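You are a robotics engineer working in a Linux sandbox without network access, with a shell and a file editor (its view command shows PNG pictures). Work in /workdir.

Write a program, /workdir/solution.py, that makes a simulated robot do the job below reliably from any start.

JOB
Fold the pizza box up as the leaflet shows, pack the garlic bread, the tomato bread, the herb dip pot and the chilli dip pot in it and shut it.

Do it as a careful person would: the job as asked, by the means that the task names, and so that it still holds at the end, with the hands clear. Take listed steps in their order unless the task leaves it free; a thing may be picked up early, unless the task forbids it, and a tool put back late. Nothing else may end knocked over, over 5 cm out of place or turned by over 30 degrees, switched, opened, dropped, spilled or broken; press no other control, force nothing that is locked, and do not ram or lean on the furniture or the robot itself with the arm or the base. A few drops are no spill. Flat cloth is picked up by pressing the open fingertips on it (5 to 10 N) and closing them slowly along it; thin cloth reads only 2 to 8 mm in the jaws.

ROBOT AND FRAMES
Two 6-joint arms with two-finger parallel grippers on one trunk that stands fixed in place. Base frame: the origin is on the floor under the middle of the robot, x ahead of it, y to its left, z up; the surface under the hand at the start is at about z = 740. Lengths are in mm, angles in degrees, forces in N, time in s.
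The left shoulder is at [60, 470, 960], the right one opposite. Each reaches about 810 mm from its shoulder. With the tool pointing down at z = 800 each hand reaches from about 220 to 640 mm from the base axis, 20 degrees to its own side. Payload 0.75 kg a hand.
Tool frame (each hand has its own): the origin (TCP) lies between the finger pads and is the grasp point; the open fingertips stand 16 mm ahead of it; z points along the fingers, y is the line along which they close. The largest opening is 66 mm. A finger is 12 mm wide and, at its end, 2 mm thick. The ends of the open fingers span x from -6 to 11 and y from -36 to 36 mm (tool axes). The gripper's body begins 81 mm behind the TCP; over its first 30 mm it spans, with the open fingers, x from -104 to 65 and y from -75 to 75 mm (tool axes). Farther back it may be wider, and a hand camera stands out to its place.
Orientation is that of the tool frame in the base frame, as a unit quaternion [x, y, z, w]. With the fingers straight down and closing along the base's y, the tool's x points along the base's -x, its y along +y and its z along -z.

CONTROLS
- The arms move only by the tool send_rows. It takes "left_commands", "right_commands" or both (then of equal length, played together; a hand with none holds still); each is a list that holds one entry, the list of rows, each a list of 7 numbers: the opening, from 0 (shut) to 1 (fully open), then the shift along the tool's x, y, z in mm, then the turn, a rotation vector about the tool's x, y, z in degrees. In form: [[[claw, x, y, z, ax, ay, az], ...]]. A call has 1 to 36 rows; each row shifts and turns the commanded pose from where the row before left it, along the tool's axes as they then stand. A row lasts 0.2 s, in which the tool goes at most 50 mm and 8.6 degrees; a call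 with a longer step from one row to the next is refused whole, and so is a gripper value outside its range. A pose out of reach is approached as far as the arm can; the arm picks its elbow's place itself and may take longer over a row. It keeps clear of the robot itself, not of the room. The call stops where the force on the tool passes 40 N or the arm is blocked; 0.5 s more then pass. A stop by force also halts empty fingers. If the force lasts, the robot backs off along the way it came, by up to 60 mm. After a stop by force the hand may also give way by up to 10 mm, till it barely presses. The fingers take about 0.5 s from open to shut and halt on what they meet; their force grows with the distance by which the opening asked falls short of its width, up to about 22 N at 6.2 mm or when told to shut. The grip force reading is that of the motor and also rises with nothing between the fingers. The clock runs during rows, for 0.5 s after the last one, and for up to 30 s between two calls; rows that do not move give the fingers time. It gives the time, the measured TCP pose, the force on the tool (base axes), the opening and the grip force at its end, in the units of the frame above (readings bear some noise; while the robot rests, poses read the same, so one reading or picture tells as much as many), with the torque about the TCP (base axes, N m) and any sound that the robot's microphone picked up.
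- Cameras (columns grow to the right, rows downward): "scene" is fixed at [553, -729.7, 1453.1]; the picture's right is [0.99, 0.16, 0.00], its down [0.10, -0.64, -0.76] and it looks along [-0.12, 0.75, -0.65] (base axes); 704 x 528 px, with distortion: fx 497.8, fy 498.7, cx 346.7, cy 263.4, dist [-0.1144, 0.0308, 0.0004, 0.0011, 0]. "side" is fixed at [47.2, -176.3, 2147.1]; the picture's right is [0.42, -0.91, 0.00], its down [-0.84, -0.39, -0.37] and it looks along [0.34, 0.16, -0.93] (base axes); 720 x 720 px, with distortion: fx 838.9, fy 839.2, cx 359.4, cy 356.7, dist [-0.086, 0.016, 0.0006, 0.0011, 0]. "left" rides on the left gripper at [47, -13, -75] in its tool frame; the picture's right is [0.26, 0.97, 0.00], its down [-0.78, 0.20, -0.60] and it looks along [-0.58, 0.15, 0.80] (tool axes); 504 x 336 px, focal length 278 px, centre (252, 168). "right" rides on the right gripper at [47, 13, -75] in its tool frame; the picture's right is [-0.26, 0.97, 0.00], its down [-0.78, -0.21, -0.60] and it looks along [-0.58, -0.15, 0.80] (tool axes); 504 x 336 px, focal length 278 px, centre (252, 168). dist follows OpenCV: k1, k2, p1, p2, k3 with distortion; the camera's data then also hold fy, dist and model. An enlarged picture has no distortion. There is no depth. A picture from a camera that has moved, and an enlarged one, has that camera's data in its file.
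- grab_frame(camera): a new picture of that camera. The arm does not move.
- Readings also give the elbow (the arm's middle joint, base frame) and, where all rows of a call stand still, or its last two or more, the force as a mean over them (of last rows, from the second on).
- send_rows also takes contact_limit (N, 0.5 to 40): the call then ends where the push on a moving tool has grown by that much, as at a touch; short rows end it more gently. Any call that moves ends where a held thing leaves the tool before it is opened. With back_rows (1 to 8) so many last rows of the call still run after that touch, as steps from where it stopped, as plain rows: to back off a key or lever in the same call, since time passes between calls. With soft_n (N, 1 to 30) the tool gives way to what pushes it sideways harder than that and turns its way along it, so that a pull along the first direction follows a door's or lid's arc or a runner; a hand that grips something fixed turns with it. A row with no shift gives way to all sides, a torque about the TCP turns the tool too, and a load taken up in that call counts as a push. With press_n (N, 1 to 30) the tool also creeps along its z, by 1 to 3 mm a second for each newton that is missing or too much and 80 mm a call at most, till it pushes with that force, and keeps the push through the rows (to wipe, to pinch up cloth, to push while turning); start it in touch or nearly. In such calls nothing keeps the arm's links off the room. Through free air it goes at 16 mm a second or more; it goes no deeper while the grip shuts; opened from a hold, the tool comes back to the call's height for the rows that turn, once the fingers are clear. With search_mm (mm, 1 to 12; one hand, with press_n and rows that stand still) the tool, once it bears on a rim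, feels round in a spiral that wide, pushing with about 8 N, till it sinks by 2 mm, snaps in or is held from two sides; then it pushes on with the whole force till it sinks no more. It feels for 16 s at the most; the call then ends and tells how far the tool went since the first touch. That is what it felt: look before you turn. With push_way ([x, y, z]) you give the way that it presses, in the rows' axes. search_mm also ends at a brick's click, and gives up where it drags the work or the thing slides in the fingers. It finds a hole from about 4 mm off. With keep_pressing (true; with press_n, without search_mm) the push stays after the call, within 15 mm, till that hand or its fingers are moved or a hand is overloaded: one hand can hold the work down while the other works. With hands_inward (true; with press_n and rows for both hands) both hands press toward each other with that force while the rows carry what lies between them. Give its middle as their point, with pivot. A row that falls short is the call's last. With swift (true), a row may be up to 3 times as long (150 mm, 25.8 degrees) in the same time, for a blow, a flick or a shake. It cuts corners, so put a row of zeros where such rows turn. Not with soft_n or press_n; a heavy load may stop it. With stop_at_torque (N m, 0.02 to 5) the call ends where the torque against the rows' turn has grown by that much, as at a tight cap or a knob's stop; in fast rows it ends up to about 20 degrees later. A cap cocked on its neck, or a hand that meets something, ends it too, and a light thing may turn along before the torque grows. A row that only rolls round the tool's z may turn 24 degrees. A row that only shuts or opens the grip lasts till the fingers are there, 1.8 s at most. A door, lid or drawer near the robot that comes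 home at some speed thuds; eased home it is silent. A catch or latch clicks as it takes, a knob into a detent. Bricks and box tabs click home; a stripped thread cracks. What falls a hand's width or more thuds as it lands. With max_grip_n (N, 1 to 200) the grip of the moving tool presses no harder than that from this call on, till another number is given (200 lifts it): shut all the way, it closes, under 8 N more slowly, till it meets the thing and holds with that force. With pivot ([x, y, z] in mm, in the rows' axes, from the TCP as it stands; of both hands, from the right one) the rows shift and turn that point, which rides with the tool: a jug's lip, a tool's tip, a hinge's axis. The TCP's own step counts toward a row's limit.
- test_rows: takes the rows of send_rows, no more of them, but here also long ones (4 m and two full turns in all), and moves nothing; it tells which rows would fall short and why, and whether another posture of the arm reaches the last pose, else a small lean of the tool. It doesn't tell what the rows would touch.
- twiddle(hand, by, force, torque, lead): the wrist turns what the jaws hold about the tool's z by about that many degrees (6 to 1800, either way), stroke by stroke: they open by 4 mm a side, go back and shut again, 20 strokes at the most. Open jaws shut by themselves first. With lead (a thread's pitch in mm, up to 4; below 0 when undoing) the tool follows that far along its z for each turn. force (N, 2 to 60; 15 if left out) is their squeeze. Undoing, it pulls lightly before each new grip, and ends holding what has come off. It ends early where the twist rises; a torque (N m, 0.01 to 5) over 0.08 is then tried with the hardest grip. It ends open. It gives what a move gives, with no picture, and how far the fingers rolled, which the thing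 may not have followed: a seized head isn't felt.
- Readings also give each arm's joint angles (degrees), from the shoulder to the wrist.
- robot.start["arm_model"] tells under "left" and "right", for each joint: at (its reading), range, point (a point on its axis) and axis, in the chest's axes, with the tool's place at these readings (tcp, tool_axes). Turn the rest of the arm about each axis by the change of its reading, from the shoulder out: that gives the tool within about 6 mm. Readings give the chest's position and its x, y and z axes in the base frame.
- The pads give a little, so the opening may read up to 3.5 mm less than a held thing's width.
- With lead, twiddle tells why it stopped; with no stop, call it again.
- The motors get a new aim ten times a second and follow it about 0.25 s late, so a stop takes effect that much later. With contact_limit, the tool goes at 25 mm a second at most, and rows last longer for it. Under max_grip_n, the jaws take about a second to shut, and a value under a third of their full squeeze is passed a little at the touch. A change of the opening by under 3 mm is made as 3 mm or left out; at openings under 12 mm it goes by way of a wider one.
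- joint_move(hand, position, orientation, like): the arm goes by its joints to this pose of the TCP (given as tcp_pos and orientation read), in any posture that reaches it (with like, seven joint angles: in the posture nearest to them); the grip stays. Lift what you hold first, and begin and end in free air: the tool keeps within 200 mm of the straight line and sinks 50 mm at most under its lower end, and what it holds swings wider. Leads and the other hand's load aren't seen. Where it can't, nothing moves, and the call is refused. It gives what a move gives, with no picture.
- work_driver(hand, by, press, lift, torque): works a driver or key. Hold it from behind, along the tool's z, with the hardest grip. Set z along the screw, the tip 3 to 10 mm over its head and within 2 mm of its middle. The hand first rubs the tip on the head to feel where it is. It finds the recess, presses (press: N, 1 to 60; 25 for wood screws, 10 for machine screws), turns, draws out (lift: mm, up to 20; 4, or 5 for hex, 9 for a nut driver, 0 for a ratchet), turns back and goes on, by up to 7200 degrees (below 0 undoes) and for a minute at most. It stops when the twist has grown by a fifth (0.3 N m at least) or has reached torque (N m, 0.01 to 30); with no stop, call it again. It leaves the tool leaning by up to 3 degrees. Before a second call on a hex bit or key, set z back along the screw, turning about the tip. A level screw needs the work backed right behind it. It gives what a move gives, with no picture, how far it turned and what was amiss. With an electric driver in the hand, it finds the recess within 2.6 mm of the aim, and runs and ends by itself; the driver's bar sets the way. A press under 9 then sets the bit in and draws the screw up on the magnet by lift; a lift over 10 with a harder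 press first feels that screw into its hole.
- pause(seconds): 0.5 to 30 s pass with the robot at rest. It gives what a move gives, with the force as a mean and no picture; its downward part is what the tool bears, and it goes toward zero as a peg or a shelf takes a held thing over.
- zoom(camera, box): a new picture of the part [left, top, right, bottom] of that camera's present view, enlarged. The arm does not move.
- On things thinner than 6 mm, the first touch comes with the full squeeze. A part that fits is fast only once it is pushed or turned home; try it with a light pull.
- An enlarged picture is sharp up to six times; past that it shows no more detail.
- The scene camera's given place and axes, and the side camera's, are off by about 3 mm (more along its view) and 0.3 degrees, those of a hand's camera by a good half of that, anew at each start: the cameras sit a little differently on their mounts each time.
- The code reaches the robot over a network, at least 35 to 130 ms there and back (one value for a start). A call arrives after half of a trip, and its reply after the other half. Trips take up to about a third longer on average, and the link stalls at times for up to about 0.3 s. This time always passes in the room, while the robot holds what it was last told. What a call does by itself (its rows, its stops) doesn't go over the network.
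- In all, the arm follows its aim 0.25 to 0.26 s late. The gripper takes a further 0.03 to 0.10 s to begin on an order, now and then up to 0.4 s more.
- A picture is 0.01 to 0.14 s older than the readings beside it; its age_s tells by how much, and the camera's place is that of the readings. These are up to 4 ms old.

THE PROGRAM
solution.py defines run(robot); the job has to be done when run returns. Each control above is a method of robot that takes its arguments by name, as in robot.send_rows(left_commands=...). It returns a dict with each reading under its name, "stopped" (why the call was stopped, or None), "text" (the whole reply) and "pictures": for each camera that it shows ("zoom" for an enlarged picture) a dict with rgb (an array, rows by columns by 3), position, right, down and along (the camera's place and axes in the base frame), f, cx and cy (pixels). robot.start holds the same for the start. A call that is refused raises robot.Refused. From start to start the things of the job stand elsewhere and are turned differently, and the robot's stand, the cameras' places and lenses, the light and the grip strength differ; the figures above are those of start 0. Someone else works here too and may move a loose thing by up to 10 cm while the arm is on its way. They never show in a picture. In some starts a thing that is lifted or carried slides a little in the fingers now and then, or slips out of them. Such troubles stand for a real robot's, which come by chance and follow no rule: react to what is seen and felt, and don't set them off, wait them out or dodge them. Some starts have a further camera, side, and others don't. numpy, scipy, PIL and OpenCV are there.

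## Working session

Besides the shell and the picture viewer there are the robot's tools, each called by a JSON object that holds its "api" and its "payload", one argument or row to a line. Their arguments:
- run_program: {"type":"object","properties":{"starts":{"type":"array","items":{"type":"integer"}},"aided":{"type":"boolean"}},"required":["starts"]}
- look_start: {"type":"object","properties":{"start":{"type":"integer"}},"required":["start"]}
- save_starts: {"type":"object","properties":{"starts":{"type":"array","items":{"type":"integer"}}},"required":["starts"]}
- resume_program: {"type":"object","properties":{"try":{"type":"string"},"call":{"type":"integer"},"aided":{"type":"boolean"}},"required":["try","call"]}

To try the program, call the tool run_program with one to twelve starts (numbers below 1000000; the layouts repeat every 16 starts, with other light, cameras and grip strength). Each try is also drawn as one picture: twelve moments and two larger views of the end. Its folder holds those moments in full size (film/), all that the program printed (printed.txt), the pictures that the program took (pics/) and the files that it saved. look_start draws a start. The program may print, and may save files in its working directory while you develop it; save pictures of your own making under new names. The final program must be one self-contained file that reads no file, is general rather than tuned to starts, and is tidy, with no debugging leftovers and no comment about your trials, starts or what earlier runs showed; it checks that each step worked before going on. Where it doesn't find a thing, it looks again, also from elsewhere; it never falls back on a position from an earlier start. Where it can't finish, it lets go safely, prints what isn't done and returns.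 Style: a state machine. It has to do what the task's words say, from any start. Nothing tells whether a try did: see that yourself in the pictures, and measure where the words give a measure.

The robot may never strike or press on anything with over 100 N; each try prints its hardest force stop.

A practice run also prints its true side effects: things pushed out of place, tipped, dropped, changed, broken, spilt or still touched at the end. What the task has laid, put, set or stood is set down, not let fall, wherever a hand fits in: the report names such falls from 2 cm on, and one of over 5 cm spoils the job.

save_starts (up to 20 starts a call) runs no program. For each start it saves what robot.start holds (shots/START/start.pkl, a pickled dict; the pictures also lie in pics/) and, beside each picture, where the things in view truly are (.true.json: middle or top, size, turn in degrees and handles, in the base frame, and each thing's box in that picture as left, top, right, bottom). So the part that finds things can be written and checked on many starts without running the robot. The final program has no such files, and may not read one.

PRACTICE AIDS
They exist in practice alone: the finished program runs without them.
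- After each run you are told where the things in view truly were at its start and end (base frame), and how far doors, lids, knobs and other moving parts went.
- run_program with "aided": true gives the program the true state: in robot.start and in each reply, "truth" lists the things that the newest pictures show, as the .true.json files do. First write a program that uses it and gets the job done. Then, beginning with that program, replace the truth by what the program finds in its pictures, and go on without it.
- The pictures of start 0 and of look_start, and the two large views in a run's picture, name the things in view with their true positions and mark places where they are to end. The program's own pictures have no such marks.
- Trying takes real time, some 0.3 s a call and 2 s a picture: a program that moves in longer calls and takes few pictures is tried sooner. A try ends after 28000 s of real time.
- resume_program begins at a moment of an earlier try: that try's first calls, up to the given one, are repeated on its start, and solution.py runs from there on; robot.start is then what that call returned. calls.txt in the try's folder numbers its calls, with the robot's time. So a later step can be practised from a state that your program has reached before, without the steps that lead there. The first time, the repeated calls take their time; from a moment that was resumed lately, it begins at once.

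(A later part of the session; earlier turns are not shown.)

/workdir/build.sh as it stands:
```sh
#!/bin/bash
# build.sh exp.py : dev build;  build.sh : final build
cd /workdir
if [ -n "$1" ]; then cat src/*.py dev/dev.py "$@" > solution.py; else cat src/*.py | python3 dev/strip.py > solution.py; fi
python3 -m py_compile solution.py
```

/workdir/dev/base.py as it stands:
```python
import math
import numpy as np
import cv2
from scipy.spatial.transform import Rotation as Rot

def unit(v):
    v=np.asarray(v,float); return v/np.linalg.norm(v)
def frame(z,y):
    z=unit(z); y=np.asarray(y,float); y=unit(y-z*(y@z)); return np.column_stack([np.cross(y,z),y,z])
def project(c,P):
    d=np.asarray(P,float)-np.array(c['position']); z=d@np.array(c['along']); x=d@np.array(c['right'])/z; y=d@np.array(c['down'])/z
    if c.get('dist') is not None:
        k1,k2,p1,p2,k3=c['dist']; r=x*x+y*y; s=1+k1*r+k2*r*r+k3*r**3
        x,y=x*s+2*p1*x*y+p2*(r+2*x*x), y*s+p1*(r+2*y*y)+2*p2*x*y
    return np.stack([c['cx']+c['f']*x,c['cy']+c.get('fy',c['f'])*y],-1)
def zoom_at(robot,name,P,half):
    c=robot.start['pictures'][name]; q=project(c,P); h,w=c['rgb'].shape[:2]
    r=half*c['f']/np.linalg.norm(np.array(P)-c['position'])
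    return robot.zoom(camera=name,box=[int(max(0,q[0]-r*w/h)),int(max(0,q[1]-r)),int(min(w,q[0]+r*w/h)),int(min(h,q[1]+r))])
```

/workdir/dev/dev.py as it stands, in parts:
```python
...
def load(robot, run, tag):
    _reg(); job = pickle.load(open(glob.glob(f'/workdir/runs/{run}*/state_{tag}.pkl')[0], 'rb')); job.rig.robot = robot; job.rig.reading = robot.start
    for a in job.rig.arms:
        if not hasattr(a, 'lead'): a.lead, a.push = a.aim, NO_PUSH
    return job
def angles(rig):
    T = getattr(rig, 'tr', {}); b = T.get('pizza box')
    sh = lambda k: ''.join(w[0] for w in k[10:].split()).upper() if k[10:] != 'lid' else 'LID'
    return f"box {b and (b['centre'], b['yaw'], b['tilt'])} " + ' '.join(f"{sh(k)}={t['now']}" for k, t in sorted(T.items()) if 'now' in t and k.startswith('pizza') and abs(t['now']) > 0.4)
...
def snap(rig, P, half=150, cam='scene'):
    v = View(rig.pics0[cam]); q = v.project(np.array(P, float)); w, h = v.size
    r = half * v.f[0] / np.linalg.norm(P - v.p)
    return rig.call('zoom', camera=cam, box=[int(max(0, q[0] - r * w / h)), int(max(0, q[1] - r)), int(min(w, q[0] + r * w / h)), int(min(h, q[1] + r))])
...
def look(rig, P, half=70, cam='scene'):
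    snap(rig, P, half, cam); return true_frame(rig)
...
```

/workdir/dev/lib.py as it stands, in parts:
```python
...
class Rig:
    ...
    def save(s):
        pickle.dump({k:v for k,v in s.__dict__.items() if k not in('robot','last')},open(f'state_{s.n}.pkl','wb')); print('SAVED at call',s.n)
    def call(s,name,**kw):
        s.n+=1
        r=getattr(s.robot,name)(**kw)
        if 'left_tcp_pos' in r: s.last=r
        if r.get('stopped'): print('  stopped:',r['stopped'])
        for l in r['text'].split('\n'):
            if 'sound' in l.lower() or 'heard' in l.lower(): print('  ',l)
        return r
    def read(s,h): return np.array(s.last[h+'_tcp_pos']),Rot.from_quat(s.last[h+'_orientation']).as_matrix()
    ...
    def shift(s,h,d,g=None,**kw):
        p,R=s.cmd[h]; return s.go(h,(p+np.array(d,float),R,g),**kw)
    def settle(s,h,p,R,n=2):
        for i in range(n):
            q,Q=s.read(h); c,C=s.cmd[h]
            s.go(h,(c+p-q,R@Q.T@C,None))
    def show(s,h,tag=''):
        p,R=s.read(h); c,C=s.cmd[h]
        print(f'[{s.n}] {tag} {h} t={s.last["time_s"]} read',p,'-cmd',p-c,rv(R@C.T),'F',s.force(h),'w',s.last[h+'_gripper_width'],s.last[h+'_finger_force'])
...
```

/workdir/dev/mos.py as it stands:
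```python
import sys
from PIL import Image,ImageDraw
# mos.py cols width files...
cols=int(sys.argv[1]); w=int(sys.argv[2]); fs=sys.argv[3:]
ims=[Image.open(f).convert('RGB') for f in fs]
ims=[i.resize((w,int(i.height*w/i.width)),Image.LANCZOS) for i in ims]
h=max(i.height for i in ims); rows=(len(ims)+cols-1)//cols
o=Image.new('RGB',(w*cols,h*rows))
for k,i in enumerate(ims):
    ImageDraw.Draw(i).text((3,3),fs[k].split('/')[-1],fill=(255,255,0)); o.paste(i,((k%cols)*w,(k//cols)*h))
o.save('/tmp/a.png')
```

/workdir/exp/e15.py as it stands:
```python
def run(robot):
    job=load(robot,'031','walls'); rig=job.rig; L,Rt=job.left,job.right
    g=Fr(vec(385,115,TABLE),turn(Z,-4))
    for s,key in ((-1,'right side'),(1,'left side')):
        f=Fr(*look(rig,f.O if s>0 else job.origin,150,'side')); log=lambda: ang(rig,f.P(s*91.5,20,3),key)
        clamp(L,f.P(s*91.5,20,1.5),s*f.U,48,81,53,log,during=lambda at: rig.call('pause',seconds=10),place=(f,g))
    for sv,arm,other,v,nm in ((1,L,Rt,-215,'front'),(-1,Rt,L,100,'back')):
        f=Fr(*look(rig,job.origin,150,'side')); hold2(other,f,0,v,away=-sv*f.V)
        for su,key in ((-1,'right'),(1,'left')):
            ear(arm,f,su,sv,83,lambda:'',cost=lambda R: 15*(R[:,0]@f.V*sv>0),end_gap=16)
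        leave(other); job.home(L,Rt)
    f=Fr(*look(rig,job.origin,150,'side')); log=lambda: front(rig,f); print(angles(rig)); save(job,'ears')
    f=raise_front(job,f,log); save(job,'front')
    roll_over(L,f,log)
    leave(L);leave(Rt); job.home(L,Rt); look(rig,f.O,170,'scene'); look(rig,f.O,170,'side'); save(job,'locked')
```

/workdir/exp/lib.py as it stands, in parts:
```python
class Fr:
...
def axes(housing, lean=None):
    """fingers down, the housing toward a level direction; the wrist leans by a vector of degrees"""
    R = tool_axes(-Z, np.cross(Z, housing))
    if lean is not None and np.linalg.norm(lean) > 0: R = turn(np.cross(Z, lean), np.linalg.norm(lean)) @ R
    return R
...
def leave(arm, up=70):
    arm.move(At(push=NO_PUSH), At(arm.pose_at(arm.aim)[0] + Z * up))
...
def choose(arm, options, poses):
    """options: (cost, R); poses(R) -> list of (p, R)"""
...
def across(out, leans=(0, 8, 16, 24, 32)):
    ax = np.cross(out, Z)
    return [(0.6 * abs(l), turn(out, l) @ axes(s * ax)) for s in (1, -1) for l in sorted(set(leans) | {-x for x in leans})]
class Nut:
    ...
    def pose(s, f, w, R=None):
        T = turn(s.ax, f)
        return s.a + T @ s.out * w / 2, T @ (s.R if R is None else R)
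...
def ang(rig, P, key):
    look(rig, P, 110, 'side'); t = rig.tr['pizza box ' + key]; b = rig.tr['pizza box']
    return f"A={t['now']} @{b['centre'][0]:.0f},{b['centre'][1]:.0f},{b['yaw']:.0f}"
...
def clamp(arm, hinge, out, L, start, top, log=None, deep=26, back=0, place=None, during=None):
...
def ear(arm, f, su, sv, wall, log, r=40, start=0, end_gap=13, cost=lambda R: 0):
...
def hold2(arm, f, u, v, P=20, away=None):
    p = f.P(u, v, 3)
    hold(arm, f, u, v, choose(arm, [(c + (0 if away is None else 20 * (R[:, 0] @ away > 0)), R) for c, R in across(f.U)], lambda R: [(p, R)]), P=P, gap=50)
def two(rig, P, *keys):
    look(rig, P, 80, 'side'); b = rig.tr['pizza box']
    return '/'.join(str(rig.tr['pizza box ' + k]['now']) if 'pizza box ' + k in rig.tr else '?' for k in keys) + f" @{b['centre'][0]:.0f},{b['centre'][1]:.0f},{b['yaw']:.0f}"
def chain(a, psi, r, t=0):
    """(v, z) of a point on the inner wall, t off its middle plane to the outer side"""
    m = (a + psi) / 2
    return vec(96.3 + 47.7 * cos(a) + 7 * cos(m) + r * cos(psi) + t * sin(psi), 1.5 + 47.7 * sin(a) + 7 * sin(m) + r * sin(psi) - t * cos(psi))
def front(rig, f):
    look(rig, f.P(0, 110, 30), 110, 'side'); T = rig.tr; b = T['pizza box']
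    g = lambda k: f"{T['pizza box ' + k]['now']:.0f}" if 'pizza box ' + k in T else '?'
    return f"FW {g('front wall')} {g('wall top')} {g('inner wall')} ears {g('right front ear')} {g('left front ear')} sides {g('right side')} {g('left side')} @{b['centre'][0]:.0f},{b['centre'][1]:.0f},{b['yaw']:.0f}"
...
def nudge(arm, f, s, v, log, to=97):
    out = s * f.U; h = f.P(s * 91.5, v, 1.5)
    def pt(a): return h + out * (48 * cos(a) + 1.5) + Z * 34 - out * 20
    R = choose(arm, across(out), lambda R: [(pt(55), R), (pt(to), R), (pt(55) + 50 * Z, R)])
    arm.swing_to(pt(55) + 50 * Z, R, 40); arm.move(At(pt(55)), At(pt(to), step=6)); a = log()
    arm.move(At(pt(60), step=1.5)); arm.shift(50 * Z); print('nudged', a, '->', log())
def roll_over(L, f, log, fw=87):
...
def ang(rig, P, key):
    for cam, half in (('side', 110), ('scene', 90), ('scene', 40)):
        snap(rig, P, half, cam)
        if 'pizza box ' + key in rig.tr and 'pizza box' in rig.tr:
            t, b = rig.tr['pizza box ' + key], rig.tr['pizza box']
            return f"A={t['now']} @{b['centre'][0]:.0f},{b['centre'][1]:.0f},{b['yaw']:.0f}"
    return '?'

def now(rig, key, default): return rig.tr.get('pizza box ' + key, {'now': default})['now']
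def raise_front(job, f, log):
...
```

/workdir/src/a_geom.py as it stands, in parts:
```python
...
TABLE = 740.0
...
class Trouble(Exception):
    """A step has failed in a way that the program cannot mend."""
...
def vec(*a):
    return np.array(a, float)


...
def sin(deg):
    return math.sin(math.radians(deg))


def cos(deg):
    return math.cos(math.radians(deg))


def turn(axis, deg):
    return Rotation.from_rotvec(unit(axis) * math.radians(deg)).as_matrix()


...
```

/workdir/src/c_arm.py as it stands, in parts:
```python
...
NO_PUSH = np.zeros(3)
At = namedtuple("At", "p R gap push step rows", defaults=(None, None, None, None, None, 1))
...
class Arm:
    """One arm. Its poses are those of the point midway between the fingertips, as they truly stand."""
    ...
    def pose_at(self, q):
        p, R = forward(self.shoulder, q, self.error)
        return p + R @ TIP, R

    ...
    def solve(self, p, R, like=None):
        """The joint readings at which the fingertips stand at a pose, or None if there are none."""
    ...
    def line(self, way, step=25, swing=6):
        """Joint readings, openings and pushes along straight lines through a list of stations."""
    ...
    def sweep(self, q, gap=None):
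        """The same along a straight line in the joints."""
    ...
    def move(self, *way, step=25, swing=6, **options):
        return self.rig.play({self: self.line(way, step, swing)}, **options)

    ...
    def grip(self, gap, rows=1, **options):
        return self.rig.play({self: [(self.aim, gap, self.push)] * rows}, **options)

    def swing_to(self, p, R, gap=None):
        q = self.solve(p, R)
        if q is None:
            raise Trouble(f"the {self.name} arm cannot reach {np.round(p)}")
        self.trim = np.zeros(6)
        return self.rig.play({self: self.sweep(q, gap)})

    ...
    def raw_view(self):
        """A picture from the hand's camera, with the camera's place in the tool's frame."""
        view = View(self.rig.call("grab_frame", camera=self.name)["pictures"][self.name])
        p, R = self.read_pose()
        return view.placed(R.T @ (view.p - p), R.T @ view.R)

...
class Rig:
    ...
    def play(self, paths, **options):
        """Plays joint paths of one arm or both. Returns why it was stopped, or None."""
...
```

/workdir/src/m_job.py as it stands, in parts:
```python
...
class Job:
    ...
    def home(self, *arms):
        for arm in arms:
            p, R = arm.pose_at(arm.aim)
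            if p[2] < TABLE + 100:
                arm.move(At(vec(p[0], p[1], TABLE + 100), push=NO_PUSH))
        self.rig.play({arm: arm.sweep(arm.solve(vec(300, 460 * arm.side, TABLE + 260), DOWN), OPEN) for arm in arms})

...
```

{"api": "resume_program", "payload": {
  "try": "031_start0",
  "call": 252,
  "aided": true
}}

```text
start 0: the program crashed; ended at 627 s after 51 calls; force stops 1, the hardest at 42 N; side effects: none; picture: runs/032_start0/film.png
truly, at the start (base frame, mm): pizza box middle [421.0, 93.0, 741.0], turned 170.0 degrees; garlic bread middle [545.0, 350.0, 750.0], turned -57.0 degrees; pizza box inside top [421.0, 91.0, 743.0], turned 170.0 degrees; tomato bread middle [670.0, 433.0, 750.0], turned -63.0 degrees; herb dip pot middle [491.0, -306.0, 751.0], turned -114.0 degrees; chilli dip pot middle [623.0, -308.0, 751.0], turned -76.0 degrees; pizza box right front ear middle [328.0, 233.0, 741.0], turned to -0.0 degrees (shut 90.0, open 0.0); pizza box front wall middle [441.0, 212.0, 741.0], turned to -0.0 degrees (shut 90.0, open 0.0); pizza box wall top middle [446.0, 239.0, 741.0], turned to -0.0 degrees (shut 90.0, open 0.0); pizza box inner wall middle [450.0, 265.0, 741.0], turned to 0.0 degrees (shut 90.0, open 0.0); pizza box right side middle [307.0, 112.0, 741.0], turned to 0.0 degrees (shut 90.0, open 0.0); pizza box lid middle [382.0, -140.0, 741.0], turned to 0.0 degrees (shut 90.0, open 0.0); pizza box right lid wing middle [277.0, -126.0, 741.0], turned to 0.0 degrees (shut 90.0, open 0.0); pizza box back wall middle [401.0, -26.0, 741.0], turned to -0.0 degrees (shut 90.0, open 0.0); pizza box right back ear middle [287.0, -7.0, 741.0], turned to 0.0 degrees (shut 90.0, open 0.0); pizza box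 lid flap middle [364.0, -250.0, 741.0], turned to 0.0 degrees (shut 90.0, open 0.0)
truly, at the end (base frame, mm): pizza box middle [539.0, 44.0, 741.0], turned 143.0 degrees; garlic bread middle [545.0, 350.0, 750.0], turned -57.0 degrees; pizza box inside top [538.0, 42.0, 743.0], turned 143.0 degrees; tomato bread middle [670.0, 433.0, 750.0], turned -63.0 degrees; herb dip pot middle [491.0, -306.0, 751.0], turned -114.0 degrees; chilli dip pot middle [623.0, -308.0, 751.0], turned -76.0 degrees; pump barrel middle [405.0, -492.0, 794.0], turned -90.0 degrees; pump plunger middle [405.0, -438.0, 811.0], turned -90.0 degrees; pump barrel middle [405.0, -382.0, 794.0], turned -90.0 degrees; pump plunger middle [405.0, -548.0, 811.0], turned -90.0 degrees; sauce jar middle [570.0, -545.0, 780.0], turned -93.0 degrees; pizza box lid flap middle [329.0, -233.0, 742.0], turned to 1.3 degrees (shut 90.0, open 0.0); pump lid middle [561.0, -416.0, 768.0], turned -86.0 degrees; drip tray middle [360.0, -735.0, 749.0], turned -88.0 degrees; pizza box left lid wing middle [479.0, -211.0, 742.0], turned to 0.7 degrees (shut 90.0, open 0.0); pizza box right front ear middle [539.0, 197.0, 766.0], turned to 5.4 degrees (shut 90.0, open 0.0)
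truly, parts that move: pizza box right front ear turns from 90 (shut) to 0 (open) degrees: -0 at the start, -7.9 to 17.1 on the way, 5.4 at the end; pizza box front wall turns from 90 (shut) to 0 (open) degrees: -0 at the start, -8.8 to 0.7 on the way, 0 at the end; pizza box wall top turns from 90 (shut) to 0 (open) degrees: -0 at the start, -0.1 to 3 on the way, 0.9 at the end; pizza box inner wall turns from 90 (shut) to 0 (open) degrees: 0 at the start, 0 to 4.1 on the way, 2.8 at the end; pizza box right side turns from 90 (shut) to 0 (open) degrees: 0 at the start, 0 to 139.9 on the way, 83.4 at the end; pizza box lid turns from 90 (shut) to 0 (open) degrees: 0 at the start, 0 to 12.9 on the way, -0 at the end; pizza box right lid wing turns from 90 (shut) to 0 (open) degrees: 0 at the start, 0 to 1.2 on the way, 1.2 at the end; pizza box back wall turns from 90 (shut) to 0 (open) degrees: -0 at the start, -0.2 to 1.9 on the way, -0 at the end
  roll w2.5 f22 M-0.28 F(5,6) A=138.2 @338,134,177
  off A=83.3 @383,118,176
  roll w2.5 f22 M-0.19 F(-0,6) A=138.0 @380,121,177
  off A=83.5 @383,119,177
  STOP 606.1 stopped in row 5 (left hand): the force on the tool passed its limit at 42 N (the readings are from after the stop); the commanded pose is now the mea
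lean [  0.   0. -57.] |  |  | w16.0 f0.0 |  | off | 
lean [  0.   0. -57.] |  |  | w16.5 f0.0 |  | off | 
Traceback (most recent call last):
  File "solution.py", line 900, in run
    f=Fr(*look(rig,job.origin,150,'side')); hold2(other,f,0,v,away=-sv*f.V)
                                            ~~~~~^^^^^^^^^^^^^^^^^^^^^^^^^^
  File "solution.py", line 835, in hold2
    hold(arm, f, u, v, choose(arm, [(c + (0 if away is None else 20 * (R[:, 0] @ away > 0)), R) for c, R in across(f.U)], lambda R: [(p, R)]), P=P, gap=50)
                       ~~~~~~^^^^^^^^^^^^^^^^^^^^^^^^^^^^^^^^^^^^^^^^^^^^^^^^^^^^^^^^^^^^^^^^^^^^^^^^^^^^^^^^^^^^^^^^^^^^^^^^^^^^^^^^^^^^^^^^
  File "solution.py", line 730, in choose
    if best is None: raise Trouble('no posture')
                     ^^^^^^^^^^^^^^^^^^^^^^^^^^^
devmod.Trouble: no posture
```

```bash
cd /workdir && tail -28 runs/032_start0/calls.txt | cut -c1-150; python3 dev/mos.py 3 420 $(ls runs/032_start0/film/* | tail -3); ls runs/032_start0/film | tail -4
```

```text
276 582.9 s send_rows
277 583.7 s send_rows
278 585.4 s send_rows
279 586.6 s send_rows
280 586.7 s zoom
281 586.8 s zoom
282 590.5 s send_rows
283 592.7 s send_rows
284 598.7 s send_rows
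285 599.9 s send_rows
286 600.7 s send_rows
287 603.1 s send_rows
288 604.7 s send_rows
289 606.1 s send_rows
290 606.9 s joint_move
291 608.7 s send_rows
292 611.0 s send_rows
293 611.9 s send_rows
294 612.7 s send_rows
295 615.1 s send_rows
296 616.7 s send_rows
297 618.5 s send_rows
298 620.2 s send_rows
299 622.0 s send_rows
300 622.8 s send_rows
301 623.8 s send_rows
302 627.4 s send_rows
303 627.5 s zoom
08_518s.png
09_547s.png
10_611s.png
11_627s.png
```

View /tmp/a.png

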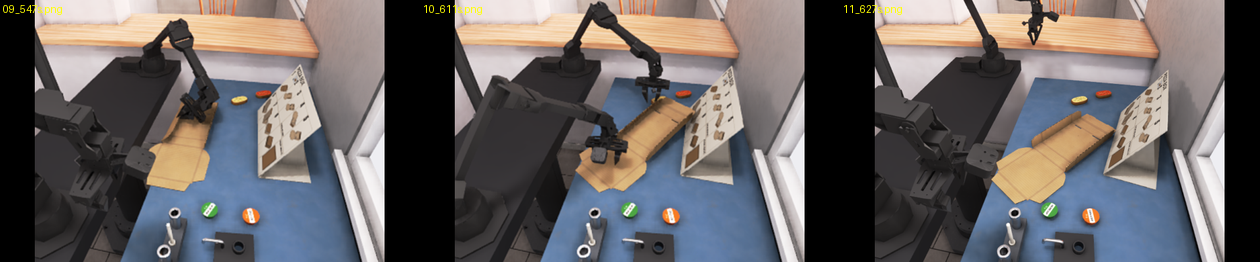

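```bash
cd /workdir && cat >> exp/lib.py <<'EOF'
def _swing(self, p, R, gap=None):
    if self.solve(p, R) is None: raise Trouble(f'cannot reach {p}')
    p0, R0 = self.pose_at(self.aim); lift = lambda a: vec(a[0], a[1], max(a[2], TABLE + 105))
    path = self.line([At(lift(p0), push=NO_PUSH)]) if p0[2] < TABLE + 104 else []
    q0 = path[-1][0] if path else self.aim
    keep = self.aim; self.aim = q0; q = self.solve(lift(p), R); mid = self.sweep(q, gap)
    P = np.array([self.pose_at(x[0])[0] for x in mid])
    if P[:, 2].min() < TABLE + 90 or np.abs(q - q0)[3:5].max() > 1.5: print('  swing', np.degrees(q0), np.degrees(q), P.min(0), P.max(0))
    self.aim = q; g0 = self.gap; self.gap = g0 if gap is None else gap; end = self.line([At(p, push=NO_PUSH)]); self.aim, self.gap = keep, g0
    self.trim = np.zeros(6)
    return self.rig.play({self: path + mid + end})
Arm.swing_to = _swing
EOF
./build.sh exp/lib.py exp/e15.py
```

```text
(no output)
```

{"api": "resume_program", "payload": {
  "try": "031_start0",
  "call": 252,
  "aided": true
}}

```text
start 0: the program crashed; ended at 633 s after 55 calls; force stops 1, the hardest at 43 N; side effects: none; picture: runs/033_start0/film.png
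truly, at the start (base frame, mm): pizza box middle [421.0, 93.0, 741.0], turned 170.0 degrees; garlic bread middle [545.0, 350.0, 750.0], turned -57.0 degrees; pizza box inside top [421.0, 91.0, 743.0], turned 170.0 degrees; tomato bread middle [670.0, 433.0, 750.0], turned -63.0 degrees; herb dip pot middle [491.0, -306.0, 751.0], turned -114.0 degrees; chilli dip pot middle [623.0, -308.0, 751.0], turned -76.0 degrees; pizza box right front ear middle [328.0, 233.0, 741.0], turned to -0.0 degrees (shut 90.0, open 0.0); pizza box front wall middle [441.0, 212.0, 741.0], turned to -0.0 degrees (shut 90.0, open 0.0); pizza box wall top middle [446.0, 239.0, 741.0], turned to -0.0 degrees (shut 90.0, open 0.0); pizza box inner wall middle [450.0, 265.0, 741.0], turned to 0.0 degrees (shut 90.0, open 0.0); pizza box right side middle [307.0, 112.0, 741.0], turned to 0.0 degrees (shut 90.0, open 0.0); pizza box lid middle [382.0, -140.0, 741.0], turned to 0.0 degrees (shut 90.0, open 0.0); pizza box right lid wing middle [277.0, -126.0, 741.0], turned to 0.0 degrees (shut 90.0, open 0.0); pizza box back wall middle [401.0, -26.0, 741.0], turned to -0.0 degrees (shut 90.0, open 0.0); pizza box right back ear middle [287.0, -7.0, 741.0], turned to 0.0 degrees (shut 90.0, open 0.0); pizza box lid flap middle [364.0, -250.0, 741.0], turned to 0.0 degrees (shut 90.0, open 0.0)
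truly, at the end (base frame, mm): pizza box middle [526.0, 30.0, 742.0], turned 141.0 degrees; garlic bread middle [545.0, 350.0, 750.0], turned -57.0 degrees; pizza box inside top [525.0, 29.0, 743.0], turned 141.0 degrees; tomato bread middle [670.0, 433.0, 750.0], turned -63.0 degrees; herb dip pot middle [491.0, -306.0, 751.0], turned -114.0 degrees; chilli dip pot middle [623.0, -308.0, 751.0], turned -76.0 degrees; pump barrel middle [405.0, -492.0, 794.0], turned -90.0 degrees; pump plunger middle [405.0, -438.0, 811.0], turned -90.0 degrees; pump barrel middle [405.0, -382.0, 794.0], turned -90.0 degrees; pump plunger middle [405.0, -548.0, 811.0], turned -90.0 degrees; pizza box lid flap middle [307.0, -239.0, 744.0], turned to 1.3 degrees (shut 90.0, open 0.0); sauce jar middle [570.0, -545.0, 780.0], turned -93.0 degrees; pump lid middle [561.0, -416.0, 768.0], turned -86.0 degrees; drip tray middle [360.0, -735.0, 749.0], turned -88.0 degrees; pizza box left lid wing middle [457.0, -222.0, 743.0], turned to 0.8 degrees (shut 90.0, open 0.0); pizza box lid middle [377.0, -153.0, 743.0], turned to 1.1 degrees (shut 90.0, open 0.0)
truly, parts that move: pizza box right front ear turns from 90 (shut) to 0 (open) degrees: -0 at the start, -7.3 to 17.3 on the way, 5.6 at the end; pizza box front wall turns from 90 (shut) to 0 (open) degrees: -0 at the start, -8.9 to 0.8 on the way, 0.7 at the end; pizza box wall top turns from 90 (shut) to 0 (open) degrees: -0 at the start, -0.1 to 3.2 on the way, 1.1 at the end; pizza box inner wall turns from 90 (shut) to 0 (open) degrees: 0 at the start, 0 to 3.9 on the way, 3.6 at the end; pizza box right side turns from 90 (shut) to 0 (open) degrees: 0 at the start, 0 to 139.6 on the way, 83.1 at the end; pizza box lid turns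 from 90 (shut) to 0 (open) degrees: 0 at the start, 0 to 12.3 on the way, 1.1 at the end; pizza box right lid wing turns from 90 (shut) to 0 (open) degrees: 0 at the start, 0 to 1.1 on the way, 1.1 at the end; pizza box back wall turns from 90 (shut) to 0 (open) degrees: -0 at the start, -0.6 to 2 on the way, -0.6 at the end
  roll w2.5 f22 M-0.33 F(5,5) A=138.0 @337,133,177
  off A=83.1 @379,117,176
  roll w2.5 f22 M-0.28 F(2,4) A=137.8 @371,120,177
  off A=83.1 @380,116,176
  STOP 610.9 stopped in row 4 (left hand): the force on the tool passed its limit at 43 N (the readings are from after the stop); the commanded pose is now the mea
lean [  0.   0. -57.] |  |  | w15.7 f0.1 |  | off | 
lean [  0.   0. -57.] |  |  | w15.4 f0.1 |  | off | 
Traceback (most recent call last):
  File "solution.py", line 912, in run
    f=Fr(*look(rig,job.origin,150,'side')); hold2(other,f,0,v,away=-sv*f.V)
                                            ~~~~~^^^^^^^^^^^^^^^^^^^^^^^^^^
  File "solution.py", line 835, in hold2
    hold(arm, f, u, v, choose(arm, [(c + (0 if away is None else 20 * (R[:, 0] @ away > 0)), R) for c, R in across(f.U)], lambda R: [(p, R)]), P=P, gap=50)
                       ~~~~~~^^^^^^^^^^^^^^^^^^^^^^^^^^^^^^^^^^^^^^^^^^^^^^^^^^^^^^^^^^^^^^^^^^^^^^^^^^^^^^^^^^^^^^^^^^^^^^^^^^^^^^^^^^^^^^^^
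  File "solution.py", line 730, in choose
    if best is None: raise Trouble('no posture')
                     ^^^^^^^^^^^^^^^^^^^^^^^^^^^
devmod.Trouble: no posture
```

```bash
cd /workdir && grep -n "" runs/033_start0/calls.txt | sed -n '281,292p'; cat > exp/e16.py <<'EOF'
def run(robot):
    job=load(robot,'031','walls'); rig=job.rig; L,Rt=job.left,job.right
    g=Fr(vec(385,115,TABLE),turn(Z,-4))
    for s,key in ((-1,'right side'),(1,'left side')):
        f=Fr(*look(rig,f.O if s>0 else job.origin,150,'side')); log=lambda: ang(rig,f.P(s*91.5,20,3),key)
        clamp(L,f.P(s*91.5,20,1.5),s*f.U,48,81,53,log,during=lambda at: rig.call('pause',seconds=10),place=(f,g))
    job.home(L); save(job,'walls')
    f=Fr(*look(rig,job.origin,150,'side')); hold2(Rt,f,0,-215,away=-f.V); show(Rt,'hold',f)
    def log():
        snap(rig,f.P(-80,100,25),70,'scene'); show(L,'',f); L.raw_view(); return ''
    ear(L,f,-1,1,83,log,cost=lambda R: 15*(R[:,0]@f.V>0),end_gap=16)
EOF
./build.sh exp/lib.py exp/e16.py
```

```text
281:281 588.3 s send_rows
282:282 589.5 s send_rows
283:283 589.6 s zoom
284:284 589.6 s zoom
285:285 593.7 s send_rows
286:286 595.9 s send_rows
287:287 602.8 s send_rows
288:288 604.0 s send_rows
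289:289 604.7 s send_rows
290:290 605.5 s send_rows
291:291 607.9 s send_rows
292:292 609.5 s send_rows
```

{"api": "resume_program", "payload": {
  "try": "031_start0",
  "call": 252,
  "aided": true
}}

```text
start 0: the program ran to its end; ended at 616 s after 52 calls; force stops 0; side effects: pizza lid is still touched; picture: runs/034_start0/film.png
truly, at the start (base frame, mm): pizza box middle [421.0, 93.0, 741.0], turned 170.0 degrees; garlic bread middle [545.0, 350.0, 750.0], turned -57.0 degrees; pizza box inside top [421.0, 91.0, 743.0], turned 170.0 degrees; tomato bread middle [670.0, 433.0, 750.0], turned -63.0 degrees; herb dip pot middle [491.0, -306.0, 751.0], turned -114.0 degrees; chilli dip pot middle [623.0, -308.0, 751.0], turned -76.0 degrees; pizza box right front ear middle [328.0, 233.0, 741.0], turned to -0.0 degrees (shut 90.0, open 0.0); pizza box front wall middle [441.0, 212.0, 741.0], turned to -0.0 degrees (shut 90.0, open 0.0); pizza box wall top middle [446.0, 239.0, 741.0], turned to -0.0 degrees (shut 90.0, open 0.0); pizza box inner wall middle [450.0, 265.0, 741.0], turned to 0.0 degrees (shut 90.0, open 0.0); pizza box right side middle [307.0, 112.0, 741.0], turned to 0.0 degrees (shut 90.0, open 0.0); pizza box lid middle [382.0, -140.0, 741.0], turned to 0.0 degrees (shut 90.0, open 0.0); pizza box right lid wing middle [277.0, -126.0, 741.0], turned to 0.0 degrees (shut 90.0, open 0.0); pizza box back wall middle [401.0, -26.0, 741.0], turned to -0.0 degrees (shut 90.0, open 0.0); pizza box right back ear middle [287.0, -7.0, 741.0], turned to 0.0 degrees (shut 90.0, open 0.0); pizza box lid flap middle [364.0, -250.0, 741.0], turned to 0.0 degrees (shut 90.0, open 0.0)
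truly, at the end (base frame, mm): pizza box middle [401.0, 110.0, 742.0], turned 172.0 degrees; garlic bread middle [545.0, 350.0, 750.0], turned -57.0 degrees; pizza box inside top [400.0, 109.0, 743.0], turned 172.0 degrees; tomato bread middle [670.0, 433.0, 750.0], turned -63.0 degrees; herb dip pot middle [491.0, -306.0, 751.0], turned -114.0 degrees; chilli dip pot middle [623.0, -308.0, 751.0], turned -76.0 degrees; pizza box lid middle [368.0, -124.0, 741.0], turned to 0.1 degrees (shut 90.0, open 0.0); pizza box right side middle [307.0, 123.0, 766.0], turned to 83.1 degrees (shut 90.0, open 0.0); pizza box back wall middle [384.0, -9.0, 741.0], turned to -0.0 degrees (shut 90.0, open 0.0); pizza box right front ear middle [324.0, 244.0, 766.0], turned to 1.5 degrees (shut 90.0, open 0.0); pizza box right lid wing middle [263.0, -113.0, 742.0], turned to 0.2 degrees (shut 90.0, open 0.0); pizza box left lid wing middle [473.0, -141.0, 742.0], turned to 0.6 degrees (shut 90.0, open 0.0); pizza box lid flap middle [353.0, -234.0, 742.0], turned to 0.2 degrees (shut 90.0, open 0.0); pizza box right back ear middle [290.0, 4.0, 765.0], turned to -1.1 degrees (shut 90.0, open 0.0); pizza box left back ear middle [478.0, -22.0, 765.0], turned to -1.1 degrees (shut 90.0, open 0.0); pizza box front wall middle [417.0, 230.0, 742.0], turned to -0.3 degrees (shut 90.0, open 0.0)
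truly, parts that move: pizza box right front ear turns from 90 (shut) to 0 (open) degrees: -0 at the start, -7.1 to 15.1 on the way, 1.5 at the end; pizza box front wall turns from 90 (shut) to 0 (open) degrees: -0 at the start, -6.5 to 0.2 on the way, -0.3 at the end; pizza box wall top turns from 90 (shut) to 0 (open) degrees: -0 at the start, -0.1 to 1.9 on the way, 1.9 at the end; pizza box inner wall turns from 90 (shut) to 0 (open) degrees: 0 at the start, 0 to 0 on the way, -0 at the end; pizza box right side turns from 90 (shut) to 0 (open) degrees: 0 at the start, 0 to 139.5 on the way, 83.1 at the end; pizza box lid turns from 90 (shut) to 0 (open) degrees: 0 at the start, 0 to 0.1 on the way, 0.1 at the end; pizza box right lid wing turns from 90 (shut) to 0 (open) degrees: 0 at the start, 0 to 0.2 on the way, 0.2 at the end; pizza box back wall turns from 90 (shut) to 0 (open) degrees: -0 at the start, -0.3 to 1.3 on the way, -0 at the end
  roll w2.5 f22 M-0.33 F(5,5) A=138.0 @336,133,177
  off A=83.1 @380,116,175
  roll w2.5 f22 M-0.27 F(2,4) A=138.3 @376,120,175
  off A=83.4 @383,119,176
SAVED walls call 286 t 595.2
[289 601.5] hold r [  -3.7 -213.7    2.6] miss [-3.7  1.3 -0.4] F [ 3.5  4.5 23.1] w 49.8 0.1 box ([383.0, 119.0, 742.0], 176.0, 0) LBE=-1.1 LLW=0.6 LS=83.4 RBE=-1.1 RS=82.8
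[294 609.7]  l [-92.9 109.3  28.2] miss [-4.5 12.6 -3.1] F [-7.3 11.7  4.9] w 65.0 0.0 box ([395.0, 112.0, 744.0], 173.0, 1) BW=1.3 FW=-6.4 LLW=0.6 RBE=-1.1 RFE=15.1 RS=116.4 WT=1.9
[297 611.4]  l [-94.4  63.   29.1] miss [-3.2  1.2 -0.2] F [-3.8  4.7  1.3] w 40.3 0.0 box ([397.0, 111.0, 742.0], 173.0, 0) LBE=-1.1 LLW=0.6 RBE=-1.1 RFE=1.7 RS=99.6
[300 613.4]  l [-88.1  54.7  26.3] miss [-0.6  1.2 -0.2] F [-3.7  5.1  2.8] w 15.7 0.1 box ([397.0, 111.0, 742.0], 173.0, 0) LBE=-1.1 LLW=0.6 RBE=-1.1 RFE=1.7 RS=94.6
[303 615.3]  l [-76.   52.8  84.4] miss [-0.5 -0.7 -2.1] F [-1.2  0.1 -3.1] w 60.2 0.1 box ([401.0, 110.0, 742.0], 172.0, 0) LBE=-1.1 LLW=0.6 RBE=-1.1 RFE=1.5 RS=83.3
lean [  0.   0. -57.] |  |  | w15.7 f0.1 |  | off |
```

```bash
cd /workdir && d=$(ls -d runs/* | tail -1); python3 dev/mos.py 4 360 $(ls $d/pics/*zoom.png | tail -4) $(ls $d/pics/*left.png | tail -4)
```

```text
(no output)
```

View /tmp/a.png

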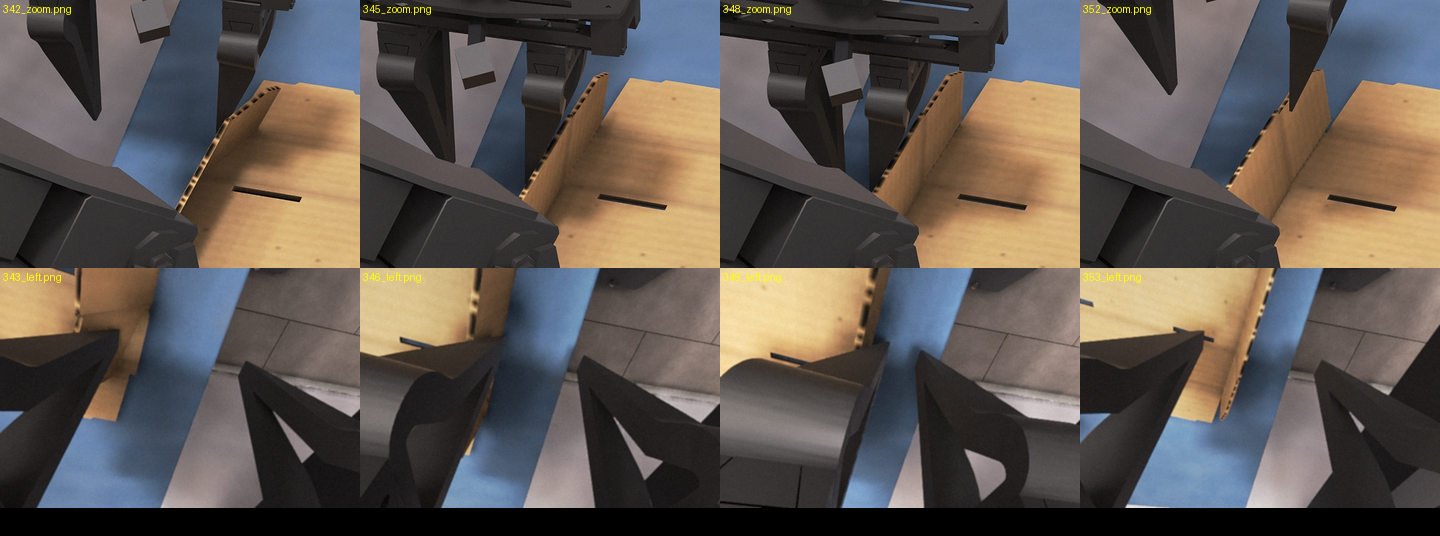

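```bash
cd /workdir && cat >> exp/lib.py <<'EOF'
def ear2(arm, f, su, sv, log, r=44, end=152, wall=84, z=14):
    out, fw = su * f.U, sv * f.V; axis = np.cross(fw, -out)
    H = f.P(su * (91.5 + 30 * cos(wall)), sv * 93.5, 30)
    def at(b, flip, lean, gap=None, up=0):
        T = turn(axis, b); R = turn(f.U, lean) @ T @ axes(flip * fw)
        g = 6 + 30 * abs(sin(lean) * sin(b)); m = T @ -out
        return At(H + T @ fw * r + m * (g - 3) / 2 * 0.5 + R[:, 2] * (30 - z) + up * Z, R, gap or g, push=m * b / 100)
    flip, lean = choose(arm, [(0.6 * abs(l) + 8 * (fl > 0 and sv < 0), (fl, l)) for fl in (1, -1) for l in (0, -8, -16, -24, -30, 8, 16)], lambda o: [at(b, *o)[:2] for b in range(0, 161, 20)])
    s = at(0, flip, lean, 24); arm.swing_to(s.p + 60 * Z, s.R, 24); arm.move(s); arm.settle(1.5); arm.move(at(0, flip, lean)._replace(rows=2))
    o = [f'flip {flip} lean {lean}']
    for a, b in ((0, 40), (40, 100), (100, end)):
        arm.move(*[at(x, flip, lean) for x in np.linspace(a, b, 6)[1:]]); o.append(log())
    arm.rig.call('pause', seconds=7)
    arm.move(*[at(x, flip, lean) for x in np.linspace(end, 90, 5)[1:]], at(90, flip, lean, 24)._replace(rows=2, push=NO_PUSH), at(90, flip, lean, 24, 60)._replace(push=NO_PUSH))
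    print(*o, 'off', log(), sep=' | ')
EOF
cat > exp/e17.py <<'EOF'
def run(robot):
    job=load(robot,'034','walls'); rig=job.rig; L,Rt=job.left,job.right
    f=Fr(*look(rig,job.origin,150,'side')); hold2(Rt,f,0,-300,away=-f.V)
    for sv,nm in ((1,'front'),(-1,'back')):
        for su,key in ((-1,'right'),(1,'left')):
            ear2(L,f,su,sv,lambda: two(rig,f.P(su*91.5,sv*90,25),f'{key} {nm} ear',f'{key} side'))
    leave(Rt); job.home(L,Rt)
    f=Fr(*look(rig,job.origin,150,'side')); log=lambda: front(rig,f); print(angles(rig)); save(job,'ears')
    f=raise_front(job,f,log); save(job,'front')
    roll_over(L,f,log)
    leave(L);leave(Rt); job.home(L,Rt); look(rig,f.O,170,'scene'); look(rig,f.O,170,'side'); save(job,'locked')
EOF
./build.sh exp/lib.py exp/e17.py
```

```text
(no output)
```

{"api": "resume_program", "payload": {
  "try": "034_start0",
  "call": 286,
  "aided": true
}}

```text
start 0: the program ran to its end; ended at 805 s after 111 calls; force stops 1, the hardest at 43 N; side effects: none; picture: runs/035_start0/film.png
truly, at the start (base frame, mm): pizza box middle [421.0, 93.0, 741.0], turned 170.0 degrees; garlic bread middle [545.0, 350.0, 750.0], turned -57.0 degrees; pizza box inside top [421.0, 91.0, 743.0], turned 170.0 degrees; tomato bread middle [670.0, 433.0, 750.0], turned -63.0 degrees; herb dip pot middle [491.0, -306.0, 751.0], turned -114.0 degrees; chilli dip pot middle [623.0, -308.0, 751.0], turned -76.0 degrees; pizza box right front ear middle [328.0, 233.0, 741.0], turned to -0.0 degrees (shut 90.0, open 0.0); pizza box front wall middle [441.0, 212.0, 741.0], turned to -0.0 degrees (shut 90.0, open 0.0); pizza box wall top middle [446.0, 239.0, 741.0], turned to -0.0 degrees (shut 90.0, open 0.0); pizza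 box inner wall middle [450.0, 265.0, 741.0], turned to 0.0 degrees (shut 90.0, open 0.0); pizza box right side middle [307.0, 112.0, 741.0], turned to 0.0 degrees (shut 90.0, open 0.0); pizza box lid middle [382.0, -140.0, 741.0], turned to 0.0 degrees (shut 90.0, open 0.0); pizza box right lid wing middle [277.0, -126.0, 741.0], turned to 0.0 degrees (shut 90.0, open 0.0); pizza box back wall middle [401.0, -26.0, 741.0], turned to -0.0 degrees (shut 90.0, open 0.0); pizza box right back ear middle [287.0, -7.0, 741.0], turned to 0.0 degrees (shut 90.0, open 0.0); pizza box lid flap middle [364.0, -250.0, 741.0], turned to 0.0 degrees (shut 90.0, open 0.0)
truly, at the end (base frame, mm): pizza box middle [383.0, 104.0, 741.0], turned 175.0 degrees; garlic bread middle [545.0, 350.0, 750.0], turned -57.0 degrees; pizza box inside top [383.0, 102.0, 743.0], turned 175.0 degrees; tomato bread middle [670.0, 433.0, 750.0], turned -63.0 degrees; herb dip pot middle [491.0, -306.0, 751.0], turned -114.0 degrees; chilli dip pot middle [623.0, -308.0, 751.0], turned -76.0 degrees; pump barrel middle [405.0, -492.0, 794.0], turned -90.0 degrees; pump plunger middle [405.0, -438.0, 811.0], turned -90.0 degrees; pump barrel middle [405.0, -382.0, 794.0], turned -90.0 degrees; pump plunger middle [405.0, -548.0, 811.0], turned -90.0 degrees; pizza box inner wall middle [393.0, 228.0, 809.0], turned to 33.7 degrees (shut 90.0, open 0.0); pizza box wall top middle [393.0, 231.0, 783.0], turned to 14.0 degrees (shut 90.0, open 0.0); pizza box right front ear middle [325.0, 202.0, 770.0], turned to 90.5 degrees (shut 90.0, open 0.0); pizza box lid flap middle [356.0, -242.0, 742.0], turned to 0.2 degrees (shut 90.0, open 0.0); pizza box front wall middle [392.0, 215.0, 761.0], turned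 to 52.5 degrees (shut 90.0, open 0.0); sauce jar middle [570.0, -545.0, 780.0], turned -93.0 degrees
truly, parts that move: pizza box right front ear turns from 90 (shut) to 0 (open) degrees: -0 at the start, -7.1 to 156 on the way, 90.5 at the end; pizza box front wall turns from 90 (shut) to 0 (open) degrees: -0 at the start, -2.9 to 93.7 on the way, 52.5 at the end; pizza box wall top turns from 90 (shut) to 0 (open) degrees: -0 at the start, -0.1 to 31.4 on the way, 14 at the end; pizza box inner wall turns from 90 (shut) to 0 (open) degrees: 0 at the start, 0 to 65.4 on the way, 33.7 at the end; pizza box right side turns from 90 (shut) to 0 (open) degrees: 0 at the start, 0 to 139.5 on the way, 81.3 at the end; pizza box lid turns from 90 (shut) to 0 (open) degrees: 0 at the start, 0 to 3 on the way, 0 at the end; pizza box right lid wing turns from 90 (shut) to 0 (open) degrees: 0 at the start, 0 to 0.3 on the way, 0.3 at the end; pizza box back wall turns from 90 (shut) to 0 (open) degrees: -0 at the start, -0.7 to 0.2 on the way, 0 at the end
flip 1 lean 0 | 34.4/85.2 @383,119,176 | 100.0/84.2 @383,119,176 | 156.0/77.4 @383,119,176 | off | 90.5/80.1 @380,118,176
flip -1 lean 0 | 36.1/83.5 @380,118,176 | 99.7/83.7 @380,118,176 | 152.2/78.5 @382,118,176 | off | 90.5/77.5 @382,118,176
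flip 1 lean 0 | 33.2/82.4 @382,118,176 | 95.3/81.8 @382,118,176 | 153.0/78.9 @381,118,176 | off | 90.1/77.8 @381,118,176
flip -1 lean -24 | 35.1/86.9 @381,118,176 | 95.0/87.4 @381,118,176 | 145.1/72.9 @381,118,176 | off | 86.3/70.0 @381,118,176
box ([381.0, 118.0, 742.0], 176.0, 0) RFE=90.3
SAVED ears call 348 t 724.0
lean 0.0 q [-29.7  28.4 113.9   1.1  37.3 -28.1]
w66 f0 M0.72 F(-3,22) tip(1.7,-0.3) | w62 f10 M-0.56 F(-0,20) tip(4.0,-0.4) | w62 | w62 | w60 | w53 | w48 | w48 f11 M-0.36 F(5,24) tip(14.4,0.1) | None
rest FW -0 6 13 ears 90 90 sides 78 70 @382,106,176
FW 90 6 6 ears 90 91 sides 78 70 @383,105,176
off FW 50 9 15 ears 90 90 sides 78 70 @383,105,176
SAVED front call 378 t 782.5
(84, 150, 66, 2) [3.6 0.7 5.2] 66.1 0.1 [-4.1  3.9  3.5] FW 92 18 26 ears 100 100 sides 78 71 @383,105,176
(87, 180, 60, 4) [3.4 2.6 5.9] 60.8 1.6 [-0.3  1.5  7.3] FW 94 31 41 ears 108 108 sides 78 76 @383,105,176
(87, 210, None, 5) [ 3.8  1.6 14.7] 38.6 1.2 [-6.5  4.4 23.4] FW 93 31 60 ears 106 110 sides 81 81 @383,105,176
  STOP 793.6 stopped in row 4 (left hand): the force on the tool passed its limit at 43 N (the readings are from after the stop); the commanded pose is now the mea
(90, 240, None, 5) [ 5.1 -2.5 28.3] 36.4 2.9 [-0.8 -0.6  1.3] FW 91 30 65 ears 94 93 sides 81 82 @383,104,175
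SAVED locked call 397 t 804.5
```

```bash
cd /workdir && cat >> exp/lib.py <<'EOF'
def roll_over(L, f, log, fw=80, limit=22):
    rig = L.rig; log()
    a0=now(rig,'front wall',50); ps0=a0+now(rig,'wall top',9)+now(rig,'inner wall',15)
    R=choose(L,across(f.V),lambda R:[(f.P(0,150,80),R),(f.P(0,90,20),R)])
    R=turn(f.U,-15)@R; y=R[:,1]*np.sign(R[:,1]@f.V)
    def st(a,ps,gap=None,F=0,dv=0):
        if ps<=105: e=chain(a,ps,47.7,1.5)+vec(9+dv,-12)
        else: e=chain(a,ps,33,2.5)+vec(4*max(sin(ps),0)+3*np.clip((230-ps)/40,0,1),0)
        if gap is None: gap=min(66,(98.5+25*cos(a)-e[0])/(y@f.V))
        return At(f.P(0,*e)+y*gap/2,R,gap,push=F*(-sin(ps)*f.V+cos(ps)*Z))
    L.swing_to(st(a0,ps0,50,0,10).p+50*Z,R,50); L.move(st(a0,ps0,50,0,10))
    for way in ([(a0,ps0,50),(65,85,50,1),(75,105,50,1),(fw,120,60,2),(fw,135,66,2),(fw,150,66,2)],[(fw,165,66,3),(fw,180,66,4)],[(fw,195,56,4)],[(fw,210,None,5)],[(fw+3,225,None,5)],[(88,240,None,5)],[(90,255,None,4)]):
        stop=L.move(*[st(*x) for x in way],step=6); print(way[-1],L.pose()[0]@f.B-st(*way[-1]).p@f.B,L.read('gripper_width'),L.read('finger_force'),L.read('contact_force')@f.B,log())
        if stop or L.read('contact_force')[2]>limit: return
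    L.move(At(f.P(0,93,20),turn(f.U,15)@R,0,NO_PUSH,rows=4),At(rows=3)); print('squeeze',L.read('gripper_width'),log())
    L.grip(40,3); L.shift(70*Z); print('off',log())
EOF
cat > exp/e18.py <<'EOF'
def run(robot):
    job=load(robot,'035','front'); rig=job.rig; L,Rt=job.left,job.right
    f=Fr(*look(rig,job.origin,150,'side')); log=lambda: front(rig,f)
    L.shift(30*Z)
    for s in (-1,1): nudge(L,f,s,40,log,104); L.shift(50*Z)
    save(job,'front')
    roll_over(L,f,log)
    leave(L);leave(Rt); job.home(L,Rt); look(rig,f.O,170,'scene'); look(rig,f.O,170,'side'); save(job,'locked')
EOF
./build.sh exp/lib.py exp/e18.py
```

```text
(no output)
```

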